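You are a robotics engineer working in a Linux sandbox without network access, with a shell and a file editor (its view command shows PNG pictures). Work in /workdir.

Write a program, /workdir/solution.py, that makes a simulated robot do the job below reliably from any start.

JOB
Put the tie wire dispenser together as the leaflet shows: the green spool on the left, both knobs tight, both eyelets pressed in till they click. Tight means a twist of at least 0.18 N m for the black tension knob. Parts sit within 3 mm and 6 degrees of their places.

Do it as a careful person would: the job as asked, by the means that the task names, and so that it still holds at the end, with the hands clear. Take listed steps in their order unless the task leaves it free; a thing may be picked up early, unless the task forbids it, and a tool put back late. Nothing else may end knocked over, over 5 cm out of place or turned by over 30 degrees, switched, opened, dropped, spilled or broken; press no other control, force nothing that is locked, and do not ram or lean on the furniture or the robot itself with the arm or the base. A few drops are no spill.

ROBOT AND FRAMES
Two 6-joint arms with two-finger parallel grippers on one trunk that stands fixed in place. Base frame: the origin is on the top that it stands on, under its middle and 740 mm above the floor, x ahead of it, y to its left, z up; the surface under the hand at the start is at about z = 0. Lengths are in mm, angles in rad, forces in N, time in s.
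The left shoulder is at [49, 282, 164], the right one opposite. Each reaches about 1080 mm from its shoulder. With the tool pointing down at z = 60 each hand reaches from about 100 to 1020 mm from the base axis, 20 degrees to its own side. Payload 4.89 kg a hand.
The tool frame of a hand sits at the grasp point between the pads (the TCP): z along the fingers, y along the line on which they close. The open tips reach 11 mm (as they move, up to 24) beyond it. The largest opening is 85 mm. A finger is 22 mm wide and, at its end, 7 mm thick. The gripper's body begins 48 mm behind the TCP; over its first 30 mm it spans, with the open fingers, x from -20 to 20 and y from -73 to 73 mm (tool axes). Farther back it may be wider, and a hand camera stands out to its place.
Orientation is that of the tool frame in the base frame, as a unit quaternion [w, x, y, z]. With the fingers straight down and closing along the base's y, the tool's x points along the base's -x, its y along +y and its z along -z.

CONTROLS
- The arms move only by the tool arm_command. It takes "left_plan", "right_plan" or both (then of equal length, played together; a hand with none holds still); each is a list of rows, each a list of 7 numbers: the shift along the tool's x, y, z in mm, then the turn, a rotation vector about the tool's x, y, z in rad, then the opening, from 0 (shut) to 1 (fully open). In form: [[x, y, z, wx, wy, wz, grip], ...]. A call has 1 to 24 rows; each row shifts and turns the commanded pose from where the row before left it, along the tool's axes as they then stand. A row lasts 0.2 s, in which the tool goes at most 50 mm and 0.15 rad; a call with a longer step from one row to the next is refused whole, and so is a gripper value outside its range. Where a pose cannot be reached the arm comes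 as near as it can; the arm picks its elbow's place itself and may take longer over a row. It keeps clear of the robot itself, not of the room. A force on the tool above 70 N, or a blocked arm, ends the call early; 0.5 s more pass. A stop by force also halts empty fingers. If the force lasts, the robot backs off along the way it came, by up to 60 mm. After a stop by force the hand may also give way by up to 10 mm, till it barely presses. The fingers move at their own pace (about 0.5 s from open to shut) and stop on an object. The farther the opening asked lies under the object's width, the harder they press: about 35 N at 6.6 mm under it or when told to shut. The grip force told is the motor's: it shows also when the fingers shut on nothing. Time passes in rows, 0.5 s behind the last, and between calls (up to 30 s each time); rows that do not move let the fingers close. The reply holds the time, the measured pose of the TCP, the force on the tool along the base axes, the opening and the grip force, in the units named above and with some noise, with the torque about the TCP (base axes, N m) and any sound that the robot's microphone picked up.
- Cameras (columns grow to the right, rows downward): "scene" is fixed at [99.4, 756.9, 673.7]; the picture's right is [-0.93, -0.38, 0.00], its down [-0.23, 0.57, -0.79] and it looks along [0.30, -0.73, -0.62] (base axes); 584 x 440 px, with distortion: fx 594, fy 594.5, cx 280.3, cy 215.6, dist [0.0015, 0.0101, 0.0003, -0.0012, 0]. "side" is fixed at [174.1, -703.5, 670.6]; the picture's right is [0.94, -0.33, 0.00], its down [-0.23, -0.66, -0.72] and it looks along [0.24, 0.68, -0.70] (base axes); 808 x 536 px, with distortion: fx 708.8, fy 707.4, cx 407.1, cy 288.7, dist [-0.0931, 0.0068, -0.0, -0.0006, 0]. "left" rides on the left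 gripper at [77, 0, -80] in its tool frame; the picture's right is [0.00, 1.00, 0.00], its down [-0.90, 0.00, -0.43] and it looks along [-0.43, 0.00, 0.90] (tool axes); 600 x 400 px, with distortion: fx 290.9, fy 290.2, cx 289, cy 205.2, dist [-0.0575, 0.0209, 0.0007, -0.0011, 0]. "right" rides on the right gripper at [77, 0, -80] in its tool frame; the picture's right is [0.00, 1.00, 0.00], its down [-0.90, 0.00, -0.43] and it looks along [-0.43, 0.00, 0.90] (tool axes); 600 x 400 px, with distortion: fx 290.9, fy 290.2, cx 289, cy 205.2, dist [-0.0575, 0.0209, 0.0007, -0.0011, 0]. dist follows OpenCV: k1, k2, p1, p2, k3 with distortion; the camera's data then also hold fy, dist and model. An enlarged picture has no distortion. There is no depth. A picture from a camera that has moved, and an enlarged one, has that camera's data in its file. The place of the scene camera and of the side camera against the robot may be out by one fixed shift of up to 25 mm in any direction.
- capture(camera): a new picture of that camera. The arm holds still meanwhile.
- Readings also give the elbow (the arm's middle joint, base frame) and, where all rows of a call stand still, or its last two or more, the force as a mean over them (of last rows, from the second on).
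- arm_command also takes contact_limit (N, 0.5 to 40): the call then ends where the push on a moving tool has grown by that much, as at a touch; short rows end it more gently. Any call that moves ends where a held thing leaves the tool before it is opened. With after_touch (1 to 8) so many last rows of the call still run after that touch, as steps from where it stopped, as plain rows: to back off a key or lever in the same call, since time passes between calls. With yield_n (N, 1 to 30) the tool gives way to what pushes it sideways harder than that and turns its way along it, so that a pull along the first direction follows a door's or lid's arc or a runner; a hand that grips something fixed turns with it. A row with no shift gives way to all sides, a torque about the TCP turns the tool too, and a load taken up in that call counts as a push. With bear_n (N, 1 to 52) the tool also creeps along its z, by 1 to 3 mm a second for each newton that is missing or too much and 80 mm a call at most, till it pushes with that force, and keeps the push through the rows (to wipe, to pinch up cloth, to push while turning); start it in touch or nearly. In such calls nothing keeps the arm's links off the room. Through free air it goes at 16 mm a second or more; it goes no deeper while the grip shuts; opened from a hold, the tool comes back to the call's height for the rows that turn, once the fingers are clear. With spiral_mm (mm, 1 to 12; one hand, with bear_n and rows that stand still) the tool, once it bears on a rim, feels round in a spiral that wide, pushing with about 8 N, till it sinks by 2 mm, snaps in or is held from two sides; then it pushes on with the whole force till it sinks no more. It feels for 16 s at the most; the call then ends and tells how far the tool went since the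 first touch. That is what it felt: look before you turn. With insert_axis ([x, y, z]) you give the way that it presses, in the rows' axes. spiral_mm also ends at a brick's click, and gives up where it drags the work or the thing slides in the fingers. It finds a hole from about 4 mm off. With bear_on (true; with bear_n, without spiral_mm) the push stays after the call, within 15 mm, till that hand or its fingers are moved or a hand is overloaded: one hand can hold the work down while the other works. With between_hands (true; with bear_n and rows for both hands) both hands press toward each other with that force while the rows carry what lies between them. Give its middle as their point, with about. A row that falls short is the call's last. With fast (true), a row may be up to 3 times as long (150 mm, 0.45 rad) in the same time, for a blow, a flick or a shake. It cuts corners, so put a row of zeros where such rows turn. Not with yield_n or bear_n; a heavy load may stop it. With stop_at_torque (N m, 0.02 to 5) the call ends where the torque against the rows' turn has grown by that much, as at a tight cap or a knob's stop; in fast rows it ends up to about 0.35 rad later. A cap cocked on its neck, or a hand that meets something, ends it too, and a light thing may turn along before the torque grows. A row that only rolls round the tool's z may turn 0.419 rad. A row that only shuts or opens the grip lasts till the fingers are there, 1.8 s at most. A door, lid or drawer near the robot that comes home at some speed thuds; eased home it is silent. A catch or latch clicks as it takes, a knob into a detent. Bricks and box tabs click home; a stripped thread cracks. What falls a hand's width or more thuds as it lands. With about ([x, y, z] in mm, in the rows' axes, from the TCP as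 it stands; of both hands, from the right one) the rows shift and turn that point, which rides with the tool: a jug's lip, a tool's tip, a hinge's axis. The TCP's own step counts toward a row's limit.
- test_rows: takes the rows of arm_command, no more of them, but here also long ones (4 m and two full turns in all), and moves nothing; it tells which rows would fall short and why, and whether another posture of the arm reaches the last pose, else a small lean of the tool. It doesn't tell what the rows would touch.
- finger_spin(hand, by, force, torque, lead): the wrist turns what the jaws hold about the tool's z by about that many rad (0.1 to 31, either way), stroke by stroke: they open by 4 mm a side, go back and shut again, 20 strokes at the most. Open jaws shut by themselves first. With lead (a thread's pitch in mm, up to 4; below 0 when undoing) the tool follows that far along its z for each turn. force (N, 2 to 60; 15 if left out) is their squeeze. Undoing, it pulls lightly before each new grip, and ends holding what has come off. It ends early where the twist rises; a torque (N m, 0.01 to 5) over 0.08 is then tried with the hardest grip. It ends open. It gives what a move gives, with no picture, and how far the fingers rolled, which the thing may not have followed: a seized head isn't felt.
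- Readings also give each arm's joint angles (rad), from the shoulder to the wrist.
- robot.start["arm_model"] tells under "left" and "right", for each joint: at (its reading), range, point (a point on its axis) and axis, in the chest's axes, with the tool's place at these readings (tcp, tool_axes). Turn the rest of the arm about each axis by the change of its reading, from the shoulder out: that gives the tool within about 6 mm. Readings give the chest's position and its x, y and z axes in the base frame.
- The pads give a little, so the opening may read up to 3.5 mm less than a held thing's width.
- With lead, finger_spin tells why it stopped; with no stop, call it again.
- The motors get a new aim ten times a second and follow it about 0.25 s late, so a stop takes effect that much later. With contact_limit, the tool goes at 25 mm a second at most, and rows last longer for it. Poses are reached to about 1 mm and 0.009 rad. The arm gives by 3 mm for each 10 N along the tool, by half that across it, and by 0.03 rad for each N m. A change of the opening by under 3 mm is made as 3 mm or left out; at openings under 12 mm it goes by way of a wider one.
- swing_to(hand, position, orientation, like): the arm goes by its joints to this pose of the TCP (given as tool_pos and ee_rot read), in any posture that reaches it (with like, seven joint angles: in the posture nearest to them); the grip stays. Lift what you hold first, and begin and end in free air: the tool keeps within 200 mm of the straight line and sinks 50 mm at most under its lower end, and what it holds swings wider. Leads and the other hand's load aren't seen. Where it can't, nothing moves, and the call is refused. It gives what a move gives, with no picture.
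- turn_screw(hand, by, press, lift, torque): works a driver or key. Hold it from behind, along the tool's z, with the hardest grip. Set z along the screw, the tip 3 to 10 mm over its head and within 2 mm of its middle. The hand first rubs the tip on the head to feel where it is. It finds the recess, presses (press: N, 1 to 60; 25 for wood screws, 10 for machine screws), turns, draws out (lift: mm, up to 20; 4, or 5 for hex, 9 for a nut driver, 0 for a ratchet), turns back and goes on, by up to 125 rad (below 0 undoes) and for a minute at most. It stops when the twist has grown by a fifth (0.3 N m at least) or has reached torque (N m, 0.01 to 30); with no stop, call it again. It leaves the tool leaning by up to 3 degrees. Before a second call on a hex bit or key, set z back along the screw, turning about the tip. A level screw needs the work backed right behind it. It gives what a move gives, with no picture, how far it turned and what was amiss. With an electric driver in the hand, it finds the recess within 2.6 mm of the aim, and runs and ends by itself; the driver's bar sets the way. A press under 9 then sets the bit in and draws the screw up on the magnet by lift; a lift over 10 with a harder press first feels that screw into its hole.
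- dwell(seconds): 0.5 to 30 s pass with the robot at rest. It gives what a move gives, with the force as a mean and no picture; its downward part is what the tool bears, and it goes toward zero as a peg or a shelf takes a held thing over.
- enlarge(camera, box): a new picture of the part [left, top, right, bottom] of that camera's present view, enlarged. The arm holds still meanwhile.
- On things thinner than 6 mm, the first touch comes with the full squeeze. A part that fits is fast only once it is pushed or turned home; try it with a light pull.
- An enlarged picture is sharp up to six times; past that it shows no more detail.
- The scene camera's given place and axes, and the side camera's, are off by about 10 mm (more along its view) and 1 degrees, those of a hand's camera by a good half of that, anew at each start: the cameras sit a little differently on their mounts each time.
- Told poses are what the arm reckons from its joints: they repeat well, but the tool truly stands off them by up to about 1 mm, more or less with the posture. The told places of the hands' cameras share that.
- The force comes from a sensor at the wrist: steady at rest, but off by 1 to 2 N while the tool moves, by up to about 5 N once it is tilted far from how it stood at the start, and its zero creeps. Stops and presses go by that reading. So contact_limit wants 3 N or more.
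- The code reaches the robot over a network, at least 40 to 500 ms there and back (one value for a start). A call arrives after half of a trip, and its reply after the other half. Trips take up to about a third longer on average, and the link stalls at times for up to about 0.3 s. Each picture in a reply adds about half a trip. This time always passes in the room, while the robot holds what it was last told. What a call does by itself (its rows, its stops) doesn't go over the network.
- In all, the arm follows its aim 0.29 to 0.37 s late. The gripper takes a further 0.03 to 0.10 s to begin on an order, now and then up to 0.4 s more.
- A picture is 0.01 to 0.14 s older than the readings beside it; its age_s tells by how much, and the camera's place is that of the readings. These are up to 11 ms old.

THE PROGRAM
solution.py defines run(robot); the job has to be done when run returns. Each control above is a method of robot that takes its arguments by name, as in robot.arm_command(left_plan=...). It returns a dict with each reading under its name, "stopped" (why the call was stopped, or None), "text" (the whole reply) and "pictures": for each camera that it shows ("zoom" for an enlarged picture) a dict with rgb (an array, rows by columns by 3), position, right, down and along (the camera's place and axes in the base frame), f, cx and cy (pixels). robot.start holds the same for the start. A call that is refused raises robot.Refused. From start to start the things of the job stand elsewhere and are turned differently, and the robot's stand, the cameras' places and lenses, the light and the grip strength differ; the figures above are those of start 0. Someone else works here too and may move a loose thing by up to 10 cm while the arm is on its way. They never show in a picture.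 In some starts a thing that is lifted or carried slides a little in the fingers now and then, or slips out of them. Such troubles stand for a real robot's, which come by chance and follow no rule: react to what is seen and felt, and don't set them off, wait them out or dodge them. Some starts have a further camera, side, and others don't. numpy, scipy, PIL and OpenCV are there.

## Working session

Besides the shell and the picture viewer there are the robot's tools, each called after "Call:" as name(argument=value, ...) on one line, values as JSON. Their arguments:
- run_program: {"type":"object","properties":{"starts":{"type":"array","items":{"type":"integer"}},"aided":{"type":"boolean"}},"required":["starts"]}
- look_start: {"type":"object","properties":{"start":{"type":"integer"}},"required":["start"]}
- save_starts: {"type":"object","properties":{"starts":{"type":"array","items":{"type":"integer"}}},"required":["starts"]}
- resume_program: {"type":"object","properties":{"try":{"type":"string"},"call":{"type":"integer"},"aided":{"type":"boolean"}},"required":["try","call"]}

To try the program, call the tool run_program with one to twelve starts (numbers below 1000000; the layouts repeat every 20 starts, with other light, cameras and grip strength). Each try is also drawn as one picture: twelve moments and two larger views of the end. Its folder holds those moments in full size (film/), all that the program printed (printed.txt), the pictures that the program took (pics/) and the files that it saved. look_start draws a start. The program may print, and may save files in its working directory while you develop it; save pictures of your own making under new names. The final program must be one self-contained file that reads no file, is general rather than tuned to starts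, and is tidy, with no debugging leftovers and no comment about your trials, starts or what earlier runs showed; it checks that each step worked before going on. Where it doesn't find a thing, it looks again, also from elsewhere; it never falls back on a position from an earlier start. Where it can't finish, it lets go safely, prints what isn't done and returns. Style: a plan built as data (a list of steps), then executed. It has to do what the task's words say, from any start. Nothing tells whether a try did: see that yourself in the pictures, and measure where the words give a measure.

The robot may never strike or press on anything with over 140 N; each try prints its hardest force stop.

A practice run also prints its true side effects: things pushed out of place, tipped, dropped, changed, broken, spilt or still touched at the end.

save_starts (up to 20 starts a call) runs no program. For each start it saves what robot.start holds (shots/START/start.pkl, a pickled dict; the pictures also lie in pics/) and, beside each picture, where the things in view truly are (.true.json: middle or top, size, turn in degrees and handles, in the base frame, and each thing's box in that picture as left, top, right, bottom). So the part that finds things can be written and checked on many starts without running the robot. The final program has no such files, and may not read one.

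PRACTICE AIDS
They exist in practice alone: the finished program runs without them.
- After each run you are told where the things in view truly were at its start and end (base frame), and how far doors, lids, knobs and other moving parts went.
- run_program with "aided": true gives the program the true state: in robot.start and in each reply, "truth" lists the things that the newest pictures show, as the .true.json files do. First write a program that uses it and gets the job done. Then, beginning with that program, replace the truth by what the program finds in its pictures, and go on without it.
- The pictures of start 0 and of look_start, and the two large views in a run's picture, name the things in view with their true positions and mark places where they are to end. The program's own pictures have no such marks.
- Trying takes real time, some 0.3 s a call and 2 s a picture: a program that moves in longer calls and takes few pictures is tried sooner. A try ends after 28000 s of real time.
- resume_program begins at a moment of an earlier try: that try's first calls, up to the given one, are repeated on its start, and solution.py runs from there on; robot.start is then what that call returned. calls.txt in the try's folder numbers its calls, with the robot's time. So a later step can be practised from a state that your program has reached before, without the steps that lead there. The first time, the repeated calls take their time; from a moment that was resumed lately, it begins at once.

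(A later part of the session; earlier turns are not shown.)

Call:
run_program(starts=[20,22,27,29,31,34], aided=true)

```text
start 20: the program ran to its end; ended at 110 s after 94 calls; force stops 0; side effects: none; picture: runs/008_start20/film.png
truly, at the start (base frame, mm): wire guide bridge middle [441.0, -330.0, 43.0], turned 173.0 degrees; cork brake pad middle [343.0, 210.0, 19.0], turned 18.0 degrees; green wire spool middle [469.0, 384.0, 39.0], turned 143.0 degrees; blue thrust collar middle [206.0, 305.0, 13.0], turned -90.0 degrees; cork brake pad middle [315.0, 297.0, 19.0], turned -16.0 degrees; bare wire spool middle [424.0, 212.0, 39.0], turned -23.0 degrees; blue thrust collar middle [267.0, 133.0, 20.0], turned 63.0 degrees; black tension knob middle [189.0, -202.0, 8.0], turned -110.0 degrees; white guide eyelet middle [413.0, -256.0, 23.0], turned -95.0 degrees; black tension knob middle [205.0, -318.0, 14.0], turned 121.0 degrees; white guide eyelet middle [323.0, -277.0, 23.0], turned 83.0 degrees; tie wire leaflet middle [633.0, 64.0, 133.0], turned -92.0 degrees; red dispenser foot middle [375.0, 30.0, 62.0], turned -90.0 degrees; tie wire work board middle [365.0, 30.0, 14.0], turned -90.0 degrees
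truly, at the end (base frame, mm): wire guide bridge middle [441.0, -330.0, 43.0], turned 173.0 degrees; cork brake pad middle [343.0, 210.0, 19.0], turned 18.0 degrees; green wire spool middle [469.0, 384.0, 39.0], turned 143.0 degrees; blue thrust collar middle [206.0, 305.0, 13.0], turned -90.0 degrees; cork brake pad middle [315.0, 297.0, 19.0], turned -16.0 degrees; bare wire spool middle [424.0, 212.0, 39.0], turned -23.0 degrees; blue thrust collar middle [267.0, 133.0, 20.0], turned 63.0 degrees; black tension knob middle [189.0, -202.0, 8.0], turned -110.0 degrees; white guide eyelet middle [413.0, -256.0, 23.0], turned -95.0 degrees; black tension knob middle [205.0, -318.0, 14.0], turned 121.0 degrees; white guide eyelet middle [323.0, -277.0, 23.0], turned 83.0 degrees; red dispenser foot middle [375.0, 30.0, 62.0], turned -90.0 degrees; tie wire work board middle [365.0, 30.0, 14.0], turned -90.0 degrees; tie wire leaflet middle [633.0, 64.0, 133.0], turned -92.0 degrees; orange work t-shirt middle [354.0, 608.0, 40.0], its own corners (two of the hem, then the upper outer ends) [[357.0, 726.0, 7.0], [365.0, 590.0, 1.0], [247.0, 707.0, 5.0], [420.0, 687.0, 1.0]], the middle of its top edge [334.0, 479.0, 10.0], 13% lying open

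start 22: the program ran to its end; ended at 103 s after 94 calls; force stops 0; side effects: none; picture: runs/008_start22/film.png
truly, at the start (base frame, mm): wire guide bridge middle [435.0, -401.0, 27.0], turned -34.0 degrees; cork brake pad middle [192.0, 336.0, 19.0], turned 50.0 degrees; green wire spool middle [412.0, 284.0, 39.0], turned -14.0 degrees; blue thrust collar middle [314.0, 87.0, 20.0], turned 110.0 degrees; cork brake pad middle [303.0, 257.0, 19.0], turned -10.0 degrees; bare wire spool middle [422.0, 105.0, 39.0], turned -56.0 degrees; blue thrust collar middle [136.0, 211.0, 6.0], turned -145.0 degrees; black tension knob middle [137.0, -285.0, 8.0], turned 13.0 degrees; white guide eyelet middle [257.0, -265.0, 23.0], turned 123.0 degrees; black tension knob middle [180.0, -361.0, 22.0], turned -53.0 degrees; white guide eyelet middle [290.0, -416.0, 23.0], turned 143.0 degrees; tie wire leaflet middle [591.0, -89.0, 133.0], turned -89.0 degrees; red dispenser foot middle [325.0, -70.0, 62.0], turned -90.0 degrees; tie wire work board middle [315.0, -70.0, 14.0], turned -90.0 degrees
truly, at the end (base frame, mm): wire guide bridge middle [435.0, -401.0, 27.0], turned -34.0 degrees; cork brake pad middle [192.0, 336.0, 19.0], turned 50.0 degrees; green wire spool middle [412.0, 284.0, 39.0], turned -14.0 degrees; blue thrust collar middle [314.0, 87.0, 20.0], turned 110.0 degrees; cork brake pad middle [303.0, 257.0, 19.0], turned -10.0 degrees; bare wire spool middle [422.0, 105.0, 39.0], turned -56.0 degrees; blue thrust collar middle [136.0, 211.0, 6.0], turned -145.0 degrees; black tension knob middle [137.0, -285.0, 8.0], turned 13.0 degrees; white guide eyelet middle [257.0, -265.0, 23.0], turned 123.0 degrees; black tension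 knob middle [180.0, -361.0, 22.0], turned -53.0 degrees; white guide eyelet middle [290.0, -416.0, 23.0], turned 143.0 degrees; red dispenser foot middle [325.0, -70.0, 62.0], turned -90.0 degrees; tie wire work board middle [315.0, -70.0, 14.0], turned -90.0 degrees; tie wire leaflet middle [591.0, -89.0, 133.0], turned -89.0 degrees; orange work t-shirt middle [304.0, 508.0, 40.0], its own corners (two of the hem, then the upper outer ends) [[307.0, 626.0, 7.0], [315.0, 490.0, 1.0], [197.0, 607.0, 5.0], [370.0, 587.0, 1.0]], the middle of its top edge [284.0, 379.0, 10.0], 13% lying open

start 27: the program ran to its end; ended at 128 s after 94 calls; force stops 0; side effects: none; picture: runs/008_start27/film.png
truly, at the start (base frame, mm): wire guide bridge middle [291.0, -416.0, 16.0], turned -33.0 degrees; cork brake pad middle [271.0, 103.0, 19.0], turned 2.0 degrees; green wire spool middle [430.0, 388.0, 39.0], turned -15.0 degrees; blue thrust collar middle [183.0, 353.0, 6.0], turned -25.0 degrees; cork brake pad middle [317.0, 254.0, 19.0], turned -136.0 degrees; bare wire spool middle [425.0, 248.0, 39.0], turned 47.0 degrees; blue thrust collar middle [218.0, 293.0, 20.0], turned 161.0 degrees; black tension knob middle [250.0, -170.0, 22.0], turned 144.0 degrees; white guide eyelet middle [346.0, -186.0, 23.0], turned 39.0 degrees; black tension knob middle [224.0, -260.0, 22.0], turned 135.0 degrees; white guide eyelet middle [375.0, -290.0, 24.0], turned -90.0 degrees; tie wire leaflet middle [651.0, 6.0, 133.0], turned -89.0 degrees; red dispenser foot middle [375.0, 30.0, 62.0], turned -90.0 degrees; tie wire work board middle [365.0, 30.0, 14.0], turned -90.0 degrees
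truly, at the end (base frame, mm): wire guide bridge middle [291.0, -416.0, 16.0], turned -33.0 degrees; cork brake pad middle [271.0, 103.0, 19.0], turned 2.0 degrees; green wire spool middle [430.0, 388.0, 39.0], turned -15.0 degrees; blue thrust collar middle [183.0, 353.0, 6.0], turned -25.0 degrees; cork brake pad middle [317.0, 254.0, 19.0], turned -136.0 degrees; bare wire spool middle [425.0, 248.0, 39.0], turned 47.0 degrees; blue thrust collar middle [218.0, 293.0, 20.0], turned 161.0 degrees; black tension knob middle [250.0, -170.0, 22.0], turned 144.0 degrees; white guide eyelet middle [346.0, -186.0, 23.0], turned 39.0 degrees; black tension knob middle [224.0, -260.0, 22.0], turned 135.0 degrees; white guide eyelet middle [375.0, -290.0, 24.0], turned -90.0 degrees; red dispenser foot middle [375.0, 30.0, 62.0], turned -90.0 degrees; tie wire work board middle [365.0, 30.0, 14.0], turned -90.0 degrees; tie wire leaflet middle [651.0, 6.0, 133.0], turned -89.0 degrees; orange work t-shirt middle [354.0, 608.0, 40.0], its own corners (two of the hem, then the upper outer ends) [[356.0, 726.0, 7.0], [365.0, 590.0, 1.0], [247.0, 707.0, 5.0], [420.0, 687.0, 1.0]], the middle of its top edge [334.0, 480.0, 10.0], 13% lying open

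start 29: the program ran to its end; ended at 86 s after 94 calls; force stops 0; side effects: none; picture: runs/008_start29/film.png
truly, at the start (base frame, mm): wire guide bridge middle [465.0, -310.0, 30.0], turned -135.0 degrees; cork brake pad middle [199.0, 351.0, 12.0], turned 114.0 degrees; green wire spool middle [566.0, 396.0, 28.0], turned 93.0 degrees; blue thrust collar middle [287.0, 414.0, 20.0], turned -139.0 degrees; cork brake pad middle [186.0, 212.0, 5.0], turned 22.0 degrees; bare wire spool middle [431.0, 190.0, 39.0], turned 88.0 degrees; blue thrust collar middle [309.0, 294.0, 20.0], turned 113.0 degrees; black tension knob middle [191.0, -201.0, 8.0], turned 159.0 degrees; white guide eyelet middle [337.0, -185.0, 23.0], turned -178.0 degrees; black tension knob middle [248.0, -235.0, 22.0], turned 165.0 degrees; white guide eyelet middle [329.0, -361.0, 23.0], turned -92.0 degrees; tie wire leaflet middle [634.0, 12.0, 133.0], turned -91.0 degrees; red dispenser foot middle [375.0, 30.0, 62.0], turned -90.0 degrees; tie wire work board middle [365.0, 30.0, 14.0], turned -90.0 degrees
truly, at the end (base frame, mm): wire guide bridge middle [465.0, -310.0, 30.0], turned -135.0 degrees; cork brake pad middle [199.0, 351.0, 12.0], turned 114.0 degrees; green wire spool middle [566.0, 396.0, 28.0], turned 93.0 degrees; blue thrust collar middle [287.0, 414.0, 20.0], turned -139.0 degrees; cork brake pad middle [186.0, 212.0, 5.0], turned 22.0 degrees; bare wire spool middle [431.0, 190.0, 39.0], turned 88.0 degrees; blue thrust collar middle [309.0, 294.0, 20.0], turned 113.0 degrees; black tension knob middle [191.0, -201.0, 8.0], turned 159.0 degrees; white guide eyelet middle [337.0, -185.0, 23.0], turned -178.0 degrees; black tension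 knob middle [248.0, -235.0, 22.0], turned 165.0 degrees; white guide eyelet middle [329.0, -361.0, 23.0], turned -92.0 degrees; red dispenser foot middle [375.0, 30.0, 62.0], turned -90.0 degrees; tie wire work board middle [365.0, 30.0, 14.0], turned -90.0 degrees; tie wire leaflet middle [634.0, 12.0, 133.0], turned -91.0 degrees; orange work t-shirt middle [354.0, 608.0, 40.0], its own corners (two of the hem, then the upper outer ends) [[357.0, 726.0, 7.0], [365.0, 590.0, 1.0], [247.0, 707.0, 5.0], [420.0, 687.0, 1.0]], the middle of its top edge [334.0, 479.0, 10.0], 13% lying open

start 31: the program ran to its end; ended at 84 s after 94 calls; force stops 0; side effects: none; picture: runs/008_start31/film.png
truly, at the start (base frame, mm): wire guide bridge middle [453.0, -336.0, 30.0], turned -155.0 degrees; cork brake pad middle [178.0, 376.0, 5.0], turned 175.0 degrees; green wire spool middle [443.0, 437.0, 39.0], turned -100.0 degrees; blue thrust collar middle [199.0, 120.0, 12.0], turned 100.0 degrees; cork brake pad middle [262.0, 26.0, 19.0], turned -61.0 degrees; bare wire spool middle [450.0, 240.0, 39.0], turned -90.0 degrees; blue thrust collar middle [170.0, 307.0, 6.0], turned -111.0 degrees; black tension knob middle [246.0, -182.0, 22.0], turned 123.0 degrees; white guide eyelet middle [376.0, -179.0, 23.0], turned -96.0 degrees; black tension knob middle [202.0, -312.0, 11.0], turned -106.0 degrees; white guide eyelet middle [407.0, -230.0, 23.0], turned -123.0 degrees; tie wire leaflet middle [647.0, 40.0, 133.0], turned -88.0 degrees; red dispenser foot middle [375.0, 30.0, 62.0], turned -90.0 degrees; tie wire work board middle [365.0, 30.0, 14.0], turned -90.0 degrees
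truly, at the end (base frame, mm): wire guide bridge middle [453.0, -336.0, 30.0], turned -155.0 degrees; cork brake pad middle [178.0, 376.0, 5.0], turned 175.0 degrees; green wire spool middle [443.0, 437.0, 39.0], turned -100.0 degrees; blue thrust collar middle [199.0, 120.0, 12.0], turned 100.0 degrees; cork brake pad middle [262.0, 26.0, 19.0], turned -61.0 degrees; bare wire spool middle [450.0, 240.0, 39.0], turned -90.0 degrees; blue thrust collar middle [170.0, 307.0, 6.0], turned -111.0 degrees; black tension knob middle [246.0, -182.0, 22.0], turned 123.0 degrees; white guide eyelet middle [376.0, -179.0, 23.0], turned -96.0 degrees; black tension knob middle [202.0, -312.0, 11.0], turned -106.0 degrees; white guide eyelet middle [407.0, -230.0, 23.0], turned -123.0 degrees; red dispenser foot middle [375.0, 30.0, 62.0], turned -90.0 degrees; tie wire work board middle [365.0, 30.0, 14.0], turned -90.0 degrees; tie wire leaflet middle [647.0, 40.0, 133.0], turned -88.0 degrees; orange work t-shirt middle [354.0, 608.0, 40.0], its own corners (two of the hem, then the upper outer ends) [[357.0, 726.0, 7.0], [365.0, 590.0, 1.0], [247.0, 707.0, 5.0], [420.0, 687.0, 1.0]], the middle of its top edge [334.0, 479.0, 10.0], 13% lying open

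start 34: the program ran to its end; ended at 110 s after 94 calls; force stops 0; side effects: none; picture: runs/008_start34/film.png
truly, at the start (base frame, mm): wire guide bridge middle [323.0, -403.0, 19.0], turned -62.0 degrees; cork brake pad middle [254.0, 114.0, 19.0], turned -67.0 degrees; green wire spool middle [532.0, 408.0, 34.0], turned 90.0 degrees; blue thrust collar middle [200.0, 336.0, 6.0], turned 61.0 degrees; cork brake pad middle [328.0, 427.0, 19.0], turned -173.0 degrees; bare wire spool middle [496.0, 188.0, 39.0], turned 106.0 degrees; blue thrust collar middle [307.0, 172.0, 20.0], turned -128.0 degrees; black tension knob middle [203.0, -166.0, 11.0], turned 132.0 degrees; white guide eyelet middle [334.0, -246.0, 23.0], turned 163.0 degrees; black tension knob middle [254.0, -302.0, 22.0], turned -113.0 degrees; white guide eyelet middle [326.0, -292.0, 23.0], turned -88.0 degrees; tie wire leaflet middle [645.0, 30.0, 133.0], turned -90.0 degrees; red dispenser foot middle [375.0, 30.0, 62.0], turned -90.0 degrees; tie wire work board middle [365.0, 30.0, 14.0], turned -90.0 degrees
truly, at the end (base frame, mm): wire guide bridge middle [323.0, -403.0, 19.0], turned -62.0 degrees; cork brake pad middle [254.0, 114.0, 19.0], turned -67.0 degrees; green wire spool middle [532.0, 408.0, 34.0], turned 90.0 degrees; blue thrust collar middle [200.0, 336.0, 6.0], turned 61.0 degrees; cork brake pad middle [328.0, 427.0, 19.0], turned -173.0 degrees; bare wire spool middle [496.0, 188.0, 39.0], turned 106.0 degrees; blue thrust collar middle [307.0, 172.0, 20.0], turned -128.0 degrees; black tension knob middle [203.0, -166.0, 11.0], turned 132.0 degrees; white guide eyelet middle [334.0, -246.0, 23.0], turned 163.0 degrees; black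 tension knob middle [254.0, -302.0, 22.0], turned -113.0 degrees; white guide eyelet middle [326.0, -292.0, 23.0], turned -88.0 degrees; red dispenser foot middle [375.0, 30.0, 62.0], turned -90.0 degrees; tie wire work board middle [365.0, 30.0, 14.0], turned -90.0 degrees; tie wire leaflet middle [645.0, 30.0, 133.0], turned -90.0 degrees; orange work t-shirt middle [354.0, 608.0, 40.0], its own corners (two of the hem, then the upper outer ends) [[357.0, 726.0, 7.0], [365.0, 590.0, 1.0], [247.0, 707.0, 5.0], [420.0, 687.0, 1.0]], the middle of its top edge [334.0, 479.0, 10.0], 13% lying open
```

```bash
cd /workdir; ls runs; stat -c '%y %n' runs/*/log.pkl
```

```text
002_start0
003_start0
004_start0
005_start0
006_start0
007_start3
008_start20
008_start22
008_start27
008_start29
008_start31
008_start34
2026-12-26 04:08:00.266419619 +0000 runs/005_start0/log.pkl
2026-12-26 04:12:28.494430932 +0000 runs/006_start0/log.pkl
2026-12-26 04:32:06.298480610 +0000 runs/007_start3/log.pkl
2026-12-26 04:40:25.582501669 +0000 runs/008_start20/log.pkl
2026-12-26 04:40:18.098501353 +0000 runs/008_start22/log.pkl
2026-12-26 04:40:56.842502987 +0000 runs/008_start27/log.pkl
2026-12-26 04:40:27.570501753 +0000 runs/008_start29/log.pkl
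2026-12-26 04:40:19.846501427 +0000 runs/008_start31/log.pkl
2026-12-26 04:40:31.606501923 +0000 runs/008_start34/log.pkl
```

```bash
cd /workdir; ls; ls src dev runs; cat src/00_head.py src/10_geometry.py
```

```text
dev
lst.py
mont.py
pics
runs
shots
solution.py
src
start0
v
dev:
cal.py
cal0.pkl
cal1.pkl
cal2.py
e1.py
e2.py
e3.py
e4.py
lib0.py
mont.py
v0.py

runs:
002_start0
003_start0
004_start0
005_start0
006_start0
007_start3
008_start20
008_start22
008_start27
008_start29
008_start31
008_start34

src:
00_head.py
10_geometry.py
"""Assembles the tie wire dispenser as its leaflet shows."""
import itertools
from dataclasses import dataclass, field
from functools import cached_property, lru_cache

import cv2
import numpy as np
from scipy.spatial.transform import Rotation


# ---------------------------------------------------------------------------
# Geometry
# ---------------------------------------------------------------------------
X_AXIS, Y_AXIS, UP = np.eye(3)


def rot(vector):
    return Rotation.from_rotvec(vector).as_matrix()


def rotvec(matrix):
    return Rotation.from_matrix(matrix).as_rotvec()


def norm(v):
    return np.linalg.norm(v, axis=-1)


def unit(v):
    v = np.asarray(v, float)
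    return v / np.maximum(norm(v), 1e-9)[..., None]


def angle(a, b):
    return np.arccos(np.clip(np.sum(unit(a) * unit(b), -1), -1, 1))


def turn_onto(a, b):
    """The least rotation that takes direction a to direction b."""
    axis = np.cross(a, b)
    if norm(axis) < 1e-9:
        axis = np.cross(a, X_AXIS if abs(a[0]) < 0.9 else Y_AXIS)
    return rot(unit(axis) * angle(a, b))


def downward(yaw=0.0, pitch=0.0):
    """Tool axes with the fingers down; a positive pitch swings them toward the camera's side."""
    return rot(UP * yaw) @ np.diag([-1.0, 1.0, -1.0]) @ rot(Y_AXIS * pitch)


class Pose:
    """A rigid placement: position p and axes R."""

    def __init__(self, p=(0, 0, 0), R=np.eye(3)):
        self.p, self.R = np.array(p, float), np.array(R, float)

    def __matmul__(self, other):
        return Pose(self.world(other.p), self.R @ other.R)

    @property
    def z(self):
        return self.R[:, 2]

    def inverse(self):
        return Pose(-self.p @ self.R, self.R.T)

    def world(self, points):
        return np.asarray(points, float) @ self.R.T + self.p

    def local(self, points):
        return (np.asarray(points, float) - self.p) @ self.R

    def shifted(self, shift):
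        return Pose(self.p + shift, self.R)

    def toward(self, other, share):
        turn = rot(rotvec(self.R.T @ other.R) * share)
        return Pose(self.p + (other.p - self.p) * share, self.R @ turn)

    def gap(self, other):
        """Distance and angle to another pose."""
        return norm(other.p - self.p), norm(rotvec(self.R.T @ other.R))


def circle(x, y, z, radius, count):
    a = (np.arange(count) + 0.5) * 2 * np.pi / count
    radial = np.stack([np.cos(a), np.sin(a), 0 * a], 1)
    return radial * radius + [x, y, z], np.cross(UP, radial)


def line(a, b, spacing):
    a, b = np.asarray(a, float), np.asarray(b, float)
    count = int(np.clip(norm(b - a) / spacing + 0.3, 2, 60))
    share = (np.arange(count)[:, None] + 0.5) / count
    return a + (b - a) * share, np.tile(unit(b - a), (count, 1))


class Shape:
    """A solid of upright rods (x, y, z0, z1, r) and boxes (x0, x1, y0, y1, z0, z1).

    rims (x, y, z, r) are circles seen on its faces; spacing is that of its edge samples.
    """

    def __init__(self, rods=(), boxes=(), rims=(), spacing=2.5):
        self.rods = np.array(rods, float).reshape(-1, 5)
        self.boxes = np.sort(np.array(boxes, float).reshape(-1, 3, 2), axis=2)
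        self.spacing = spacing
        circles = [(x, y, z, r) for x, y, z0, z1, r in self.rods for z in (z0, z1)] + list(rims)
        edges = [circle(*c, int(np.clip(6.3 * c[3] / spacing, 16, 48))) for c in circles]
        for box in self.boxes:
            corners = np.array(list(itertools.product(*box)))
            edges += [line(corners[i], corners[i | bit], spacing)
                      for i in range(8) for bit in (1, 2, 4) if not i & bit]
        self.points, self.tangents = (np.concatenate(e) for e in zip(*edges))
        self.radius = norm(self.points).max()

    def outline(self, eye):
        """Points and tangents of all edges, with the rods' flanks as they show from eye."""
        edges = [(self.points, self.tangents)]
        for x, y, z0, z1, r in self.rods:
            bearing = np.arctan2(eye[1] - y, eye[0] - x)
            spread = np.arccos(r / max(np.hypot(eye[0] - x, eye[1] - y), r))
            for a in (bearing - spread, bearing + spread):
                foot = [x + r * np.cos(a), y + r * np.sin(a)]
                edges.append(line(foot + [z0], foot + [z1], self.spacing))
        return (np.concatenate(e) for e in zip(*edges))

    def hides(self, points, eye, grow=-0.15):
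        """Which of the points the solid, grown by that much, hides from eye."""
        ray = eye - points + 1e-9
        hidden = np.zeros(len(points), bool)
        for box in self.boxes:
            t = np.sort((box + [-grow, grow] - points[:, :, None]) / ray[:, :, None], axis=2)
            hidden |= np.maximum(t[:, :, 0].max(1), 0) < np.minimum(t[:, :, 1].min(1), 1)
        for x, y, z0, z1, r in self.rods:
            t = np.sort(([z0 - grow, z1 + grow] - points[:, 2:]) / ray[:, 2:], axis=1)
            offset, flat = points[:, :2] - [x, y], ray[:, :2]
            a = np.sum(flat ** 2, 1)
            middle = -np.sum(offset * flat, 1) / a
            half = np.sqrt(np.maximum(middle ** 2 - (np.sum(offset ** 2, 1) - (r + grow) ** 2) / a, 0))
            hidden |= (np.maximum(np.maximum(t[:, 0], middle - half), 0)
                       < np.minimum(np.minimum(t[:, 1], middle + half), 1))
        return hidden

    def distance(self, points):
        """Signed distance of points from the solid."""
        excesses = [np.abs(points - box.mean(1)) - np.ptp(box, axis=1) / 2 for box in self.boxes]
        excesses += [np.stack([norm(points[..., :2] - [x, y]) - r,
                               np.abs(points[..., 2] - (z0 + z1) / 2) - (z1 - z0) / 2], -1)
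                     for x, y, z0, z1, r in self.rods]
        return np.min([norm(np.maximum(e, 0)) + np.minimum(e.max(-1), 0) for e in excesses], axis=0)
```

```bash
cd /workdir; cat dev/lib0.py dev/e4.py; cat dev/v0.py; cat dev/cal2.py
```

```text
import numpy as np, pickle, time
from scipy.spatial.transform import Rotation as Ro
np.set_printoptions(precision=2,suppress=True,linewidth=200)
def rot(v): return Ro.from_rotvec(v).as_matrix()
def rotvec(R): return Ro.from_matrix(R).as_rotvec()
def down(yaw=0.,pitch=0.,roll=0.):
    return rot([0,0,yaw])@np.diag([-1.,1,-1])@rot([0,pitch,0])@rot([roll,0,0])
class Bot:
    def __init__(s,robot):
        s.r=robot; s.last=robot.start; s.grip={'left':1.,'right':1.}; s.log=[]
    def call(s,name,**k):
        r=getattr(s.r,name)(**k)
        if 'left_tool_pos' in r: s.last=r
        return r
    def pose(s,h):
        q=s.last[h+'_ee_rot']; return np.array(s.last[h+'_tool_pos']),Ro.from_quat(list(q[1:])+list(q[:1])).as_matrix()
    def rows(s,h,p1,R1,step=40,turn=0.13,grip=None,start=None):
        p,R=start or s.pose(h); w=rotvec(R.T@R1); g=s.grip[h] if grip is None else grip
        n=max(1,int(np.ceil(max(np.linalg.norm(p1-p)/step,np.linalg.norm(w)/turn))))
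        return [[*((R@rot(w*i/n)).T@(p1-p)/n),*(w/n),g] for i in range(n)]
    def go(s,h,p1,R1=None,step=40,grip=None,**k):
        if R1 is None: R1=s.pose(h)[1]
        if grip is not None: s.grip[h]=grip
        rows=s.rows(h,np.array(p1,float),R1,step)
        while rows:
            r=s.call('arm_command',**{h+'_plan':[[float(x) for x in r] for r in rows[:24]]},**k); rows=rows[24:]
            if r['stopped']: print('STOP',r['stopped']); break
        return r
    def setgrip(s,h,w):
        s.grip[h]=w/85
        return s.call('arm_command',**{h+'_plan':[[0,0,0,0,0,0,w/85]]})
    def show(s,h,tag=''):
        l=s.last; p,R=s.pose(h)
        print(tag,l['time'],p,'z',R[:,2]*1000,'F',l[h+'_ft_force'],'T',l[h+'_ft_torque'],'w',l[h+'_grip_width'],l[h+'_grip_force'],l['stopped'],{k:v for k,v in l.items() if not k.startswith(('left','right','chest')) and k not in('text','time','stopped','truth','pictures')} or '')
    def zoom(s,h,X,size,tag=''):
        p,R=s.pose(h); c=p+R@[77,0,-80]; A=R@np.array([[0,1,0],[-.9019,0,-.432],[-.432,0,.9019]]).T
        x=A.T@(np.array(X,float)-c); u=289+291*x[0]/x[2]; v=205+291*x[1]/x[2]; hh=min(199,max(33.4,291*size/2/x[2])); hw=hh*1.5
        u=min(max(u,hw),600-hw); v=min(max(v,hh),400-hh)
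        r=s.r.enlarge(camera=h,box=[int(round(t)) for t in(u-hw,v-hh,u+hw,v+hh)])
        s.log.append(dict(tag=tag,hand=h,p=p,R=R,w=s.last[h+'_grip_width'],pic=r['pictures']['zoom'],truth=r.get('truth'),q=s.last[h+'_joint angles']))
        return r
    def cap(s,h,tag=''):
        p,R=s.pose(h); r=s.r.capture(camera=h)
        s.log.append(dict(tag=tag,hand=h,p=p,R=R,w=s.last[h+'_grip_width'],pic=r['pictures'][h],truth=r.get('truth'),q=s.last[h+'_joint angles']))
        return r
    def aim(s,h,X,R,dist):
        """camera axis through X"""
        a=R@[-.432,0,.9019]; return s.go(h,np.array(X)-a*dist-R@[77,0,-80],R)
    def save(s): pickle.dump(s.log,open('log.pkl','wb'))
def things(robot,name): 
    return sorted([t for t in robot.start['truth'] if name in t['name']],key=lambda t:t['centre'][1])
def run(robot):
    b=Bot(robot)
    sg={'left':1,'right':-1}; P=down(0,.4456)
    def park(h,y,x=440,z=520): 
        b.go(h,np.array([x,y,z])-P@[77,0,-80],P,step=48); b.call('arm_command',**{h+'_plan':[[0,0,0,0,0,0,1]]})
    for h in sg:
        p,R=b.pose(h); b.go(h,[p[0],p[1],410],R,step=48); park(h,sg[h]*260)
    T={}
    for h in sg:
        r=b.zoom(h,[440,sg[h]*260,0],900,'wide')
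        for t in r['truth']: T[t['name'],tuple(t['centre'])]=t
    for t in robot.start['truth']: T[t['name'],tuple(t['centre'])]=t
    F=np.array([t['centre'] for t in T.values() if 'foot' in t['name']][0]); F[2]=40
    parts=[t for t in T.values() if not any(k in t['name'] for k in('foot','board','leaflet','shirt'))]
    pickle.dump(list(T.values()),open('truth.pkl','wb'))
    for h in sg:
        s=sg[h]; o='left' if h=='right' else 'right'
        park(o,F[1]-s*400)
        for yaw,pitch,dist in[(0,.45,340),(-s*1.3,0,250),(0,-.25,250),(s*1.3,0,250)]:
            b.aim(h,F,down(yaw,pitch),dist); b.call('arm_command',**{h+'_plan':[[0,0,0,0,0,0,1]]}); b.zoom(h,F,200 if yaw else 170,'foot')
        park(h,F[1]+s*260,F[0]+80)
        for dx in(-130,110): b.zoom(h,[F[0]+dx,F[1]+s*260,0],400,'tile')
        mine=[t for t in parts if (s>0)==any(k in t['name'] for k in('pad','collar','spool'))]
        for t in mine:
            b.zoom(h,t['centre'],max(t['size'])*1.3,'far'); b.log[-1]['thing']=t
        for t in sorted(mine,key=lambda t:t['centre'][1]):
            c=np.array(t['centre']); near=np.hypot(c[0]-60,c[1]-s*420)<260
            b.go(h,[max(c[0],300) if near else min(c[0],470),c[1],190 if 'bridge' in t['name'] else 135],down(0,.45 if near else 0),step=48); b.call('arm_command',**{h+'_plan':[[0,0,0,0,0,0,1]]})
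            b.zoom(h,c,max(t['size'])*1.2+20,'near'); b.log[-1]['thing']=t
        park(h,F[1]+s*100,F[0]-40,430)
        b.zoom(h,[F[0]-30,F[1]+s*260,0],480,'tile2')
    for l in b.log: l.pop('truth')
    b.save()
# development-only: edge fitter with free dimensions
import pickle,sys,numpy as np
exec(open('src/00_head.py').read()+open('src/10_geometry.py').read())
from scipy.optimize import least_squares
np.set_printoptions(precision=2,suppress=True,linewidth=200)
MOUNT=Pose([77,0,-80],np.array([[0,1,0],[-.9023,0,-.4311],[-.4311,0,.9023]]).T)
_c=circle
circle=lambda x,y,z,r,n:_c(x,y,z,r,36)
def line(a,b,sp):
    a,b=np.asarray(a,float),np.asarray(b,float); n=int(np.clip(2**round(np.log2(norm(b-a)/sp*1.07)),2,32))
    return a+(b-a)*(np.arange(n)[:,None]+.5)/n,np.tile(unit(b-a),(n,1))
class V:
    def __init__(s,l):
        p=l['pic']; s.l=l; s.hand=l['hand']; s.rgb=p['rgb']; s.f=p['f']; s.c=np.array([p['cx'],p['cy']])
        A=np.array([p['right'],p['down'],p['along']]).T; u,_,vt=np.linalg.svd(A); s.told=Pose(p['position'],u@vt)
        g=np.log(cv2.GaussianBlur(s.rgb.astype(np.float32),(0,0),0.9)+18)
        lum=g.mean(2); ch=cv2.GaussianBlur(g-lum[...,None],(0,0),0.9)
        s.ch=np.dstack([lum,(ch[...,0]-ch[...,1])*1.6,ch[...,2]*2.4]).astype(np.float32)
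    def cam(s,m): return s.told@Pose(m[:3],rot(np.array(m[3:])/100))
    def proj(s,X,m):
        x=s.cam(m).local(X); return s.f*x[...,:2]/x[...,2:]+s.c
    def search(s,u,n,L):
        k=np.arange(-L-2,L+3); t=n[:,::-1]*[1,-1]
        pr=0
        for o in(-1.5,0,1.5):
            q=(u[:,None]+k[None,:,None]*n[:,None]+o*t[:,None]).astype(np.float32)
            pr=pr+cv2.remap(s.ch,q[...,0],q[...,1],cv2.INTER_LINEAR,borderMode=cv2.BORDER_REPLICATE)/3
        g=norm(pr[:,2:]-pr[:,:-2])/2; a,b,c=g[:,:-2],g[:,1:-1],g[:,2:]
        d=k[2:-2]+0.5*(a-c)/np.minimum(a-2*b+c,-1e-9)
        sc=((b>=a)&(b>c)&(b>0.012))*np.sqrt(np.minimum(b,.15))*np.exp(-.5*(d/(L*.6))**2)
        i=sc.argmax(1); r=np.arange(len(u)); return d[r,i],b[r,i]*(sc[r,i]>0)
def fit(build,x0,views,ranges,free=None,verbose=True):
    """build(x,view)->(list of (shape,pose), mount)"""
    x=np.array(x0,float); free=np.arange(len(x)) if free is None else np.array(free)
    def pts(x,v):
        objs,m=build(x,v); eye=v.cam(m).p; P=[];T=[]
        for sh,po in objs:
            p,t=sh.outline(po.local(eye)); P.append(po.world(p)); T.append(t@po.R.T)
        return np.concatenate(P),np.concatenate(T),objs,m,eye
    for rg in ranges:
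        M=[]
        for v in views:
            P,T,objs,m,eye=pts(x,v); u=v.proj(P,m); t=unit(v.proj(P+T*.1,m)-u); n=t[:,::-1]*[1,-1]
            ok=(u>4).all(1)&(u<np.array(v.rgb.shape[1::-1])-5).all(1)
            for sh,po in objs: ok&=~sh.hides(po.local(P),po.local(eye))
            if not ok.any(): M.append(None); continue
            mm=np.median(norm(P[ok]-eye))/v.f
            d,g=v.search(u[ok],n[ok],int(max(2,rg/mm))); idx=np.where(ok)[0][g>0]
            M.append((idx,(u[ok]+d[:,None]*n[ok])[g>0],n[idx],mm,np.sqrt(np.minimum(g[g>0]/.05,1)),len(P)))
        def res(y):
            z=x.copy(); z[free]=y; R=[]
            for v,mt in zip(views,M):
                if mt is None: continue
                P,T,objs,m,eye=pts(z,v); idx,q,n,mm,w,N=mt
                R.append(w*mm*((v.proj(P[np.minimum(idx,len(P)-1)],m)-q)*n).sum(1))
            return np.concatenate(R+[(y-x[free])*.01])
        y=x[free].copy(); r=res(y); J=np.stack([(res(y+e*1e-3)-r)/1e-3 for e in np.eye(len(y))],1); d=0*y
        for it in range(12):
            e=r+J@d; w=1/(1+(e/max(.15,rg/4))**2); d=-np.linalg.solve(J.T@(J*w[:,None])+.05*np.eye(len(y)),J.T@(w*r))
        x[free]+=d
        if verbose: print(rg,len(r),'med',np.median(np.abs(e)).round(3))
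    def draw(v):
        P,T,objs,m,eye=pts(x,v); ok=np.ones(len(P),bool)
        for sh,po in objs: ok&=~sh.hides(po.local(P),po.local(eye))
        im=(255*(v.rgb[...,::-1]/255.)**.7).astype(np.uint8).copy()
        for u in v.proj(P[ok],m): cv2.circle(im,tuple((u*16).astype(int)),20,(0,255,0),-1,cv2.LINE_AA,4)
        return im
    return x,draw
__name__='x'
exec(open('dev/cal.py').read())
x=pickle.load(open('dev/cal0.pkl','rb')); x[22]=14; x[23]=30; x[19]=72; x[21]=48
b0=build
def build(x,v):
    o,m=b0(x[:32],v)
    if v.hand=='right': o=[(o[0][0],o[0][1].shifted(x[32:35]))]
    return o,m
x=np.r_[x,0,0,0]
x,draw=fit(build,x,VS,[2,1.5,1.5,1,1,.7,.7,.5],free=[i for i in range(35) if i not in(19,21)],verbose=False)
print(x[:6],x[6:12],x[12:18],dict(zip(names,x[18:].round(2).tolist())),x[32:])
pickle.dump(x,open('dev/cal1.pkl','wb'))
M={'left':x[6:12],'right':x[12:18]}
L=pickle.load(open('runs/006_start0/log.pkl','rb'))
ims=[draw(VS[i]) for i in(1,16)]
def part(tag,p0,w0,d0,mk,rg=(3,2,1.5,1,.7,.5),nz=True):
    vs=[V(l) for l in L if l['tag']==tag]
    bd=lambda x,v:([(mk(*x[6:]),Pose(x[:3],rot(x[3:6]/100)))],M[v.hand])
    x,draw=fit(bd,list(p0)+list(w0)+d0,vs,rg[:3],free=range(6),verbose=False)
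    x,draw=fit(bd,x,vs,rg[2:],verbose=False)
    print(tag,x[:3],x[3:6],x[6:]); ims.extend([draw(vs[0]),draw(vs[-1])])
ring=lambda r,h,rh:Shape([(0,0,-h/2,h/2,r)],rims=[(0,0,h/2,rh)],spacing=2)
part('pad',[343,210,19],[0,0,0],[21,9,7],ring)
part('collar',[267,133,20],[0,0,0],[12.5,12,7],ring)
part('knob',[189,-202,8],[0,0,0],[15.6,16,5],ring)
part('spool',[424,212,39],[0,0,0],[27,50,7.3,3,26],lambda r,h,rh,t,rw:Shape([(0,0,-h/2,-h/2+t,r),(0,0,h/2-t,h/2,r),(0,0,-h/2+t,h/2-t,rw)],rims=[(0,0,h/2,rh)],spacing=2))
eye=lambda r,h,rs,hs,rh:Shape([(0,0,-h/2,h/2,r),(0,0,-h/2-hs,-h/2,rs)],rims=[(0,0,h/2,rh)],spacing=1.5)
part('eye',[323,-277,26],[0,0,0],[8.8,10,5,7,3.6],eye)
part('eyelying',[416.5,-256,23],[0,157,0],[8.8,10,5,7,3.6],eye)
part('bridge',[441,-330,68],[0,0,83*1.745],[84,11,8,72,5,54,48,6],lambda l,w,t,ly,lr,ll,hy,hr:Shape([(0,s*ly,-ll,-t/2,lr) for s in(-1,1)],[(-w,w,-l,l,-t/2,t/2)],[(0,s*hy,t/2,hr) for s in(-1,1)],spacing=2.3))
mont(ims,'v/a.png',4,400)
# battens and board from the bridge views
vs=[V(l) for l in L if l['tag']=='bridge']
def bd(x,v):
    a=x[:6];b=x[6:12]
    return [(Shape(boxes=[(c[0]-c[2],c[0]+c[2],c[1]-c[3],c[1]+c[3],14.5,c[4]) for c in(a,b)],rims=[(c[0],c[1]+s*c[5],c[4],6) for c in(a,b) for s in(-1,1)],spacing=2.3),Pose())],M['right']
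x,draw=fit(bd,[465,-260,16,90,28,72,375,-255,15,50,22,35],vs,[8,6,4,3,2,1,1],verbose=False)
print(x); mont(ims+[draw(v) for v in vs],'v/a.png',5,360)

# fingers
Fi=[V(l) for l in L if l['tag']=='fing']
ims=[]
for v in Fi:
    p=v.l['pic']; K=np.array([[p['f'],0,p['cx']],[0,p['fy'],p['cy']],[0,0,1]]); K2=K.copy(); K2[1,1]=p['f']
    v.l['pic']=dict(p,rgb=cv2.undistort(p['rgb'],K,p['dist'],None,K2)); v=V(v.l); w=v.l['w']
    tip=24.2-57.3+np.sqrt(57.3**2-(w/2-6)**2); tool=v.told@MOUNT.inverse()
    bd=lambda x,v:([(Shape(boxes=[(-11,11,s*w/2,s*(w/2+7),tip-37.5,tip) for s in(-1,1)],spacing=4),tool)],M['left'])
    x,draw=fit(bd,[0],[v],[]); ims.append(draw(v)[230:,70:500])
mont(ims,'v/b.png',2,860)
```

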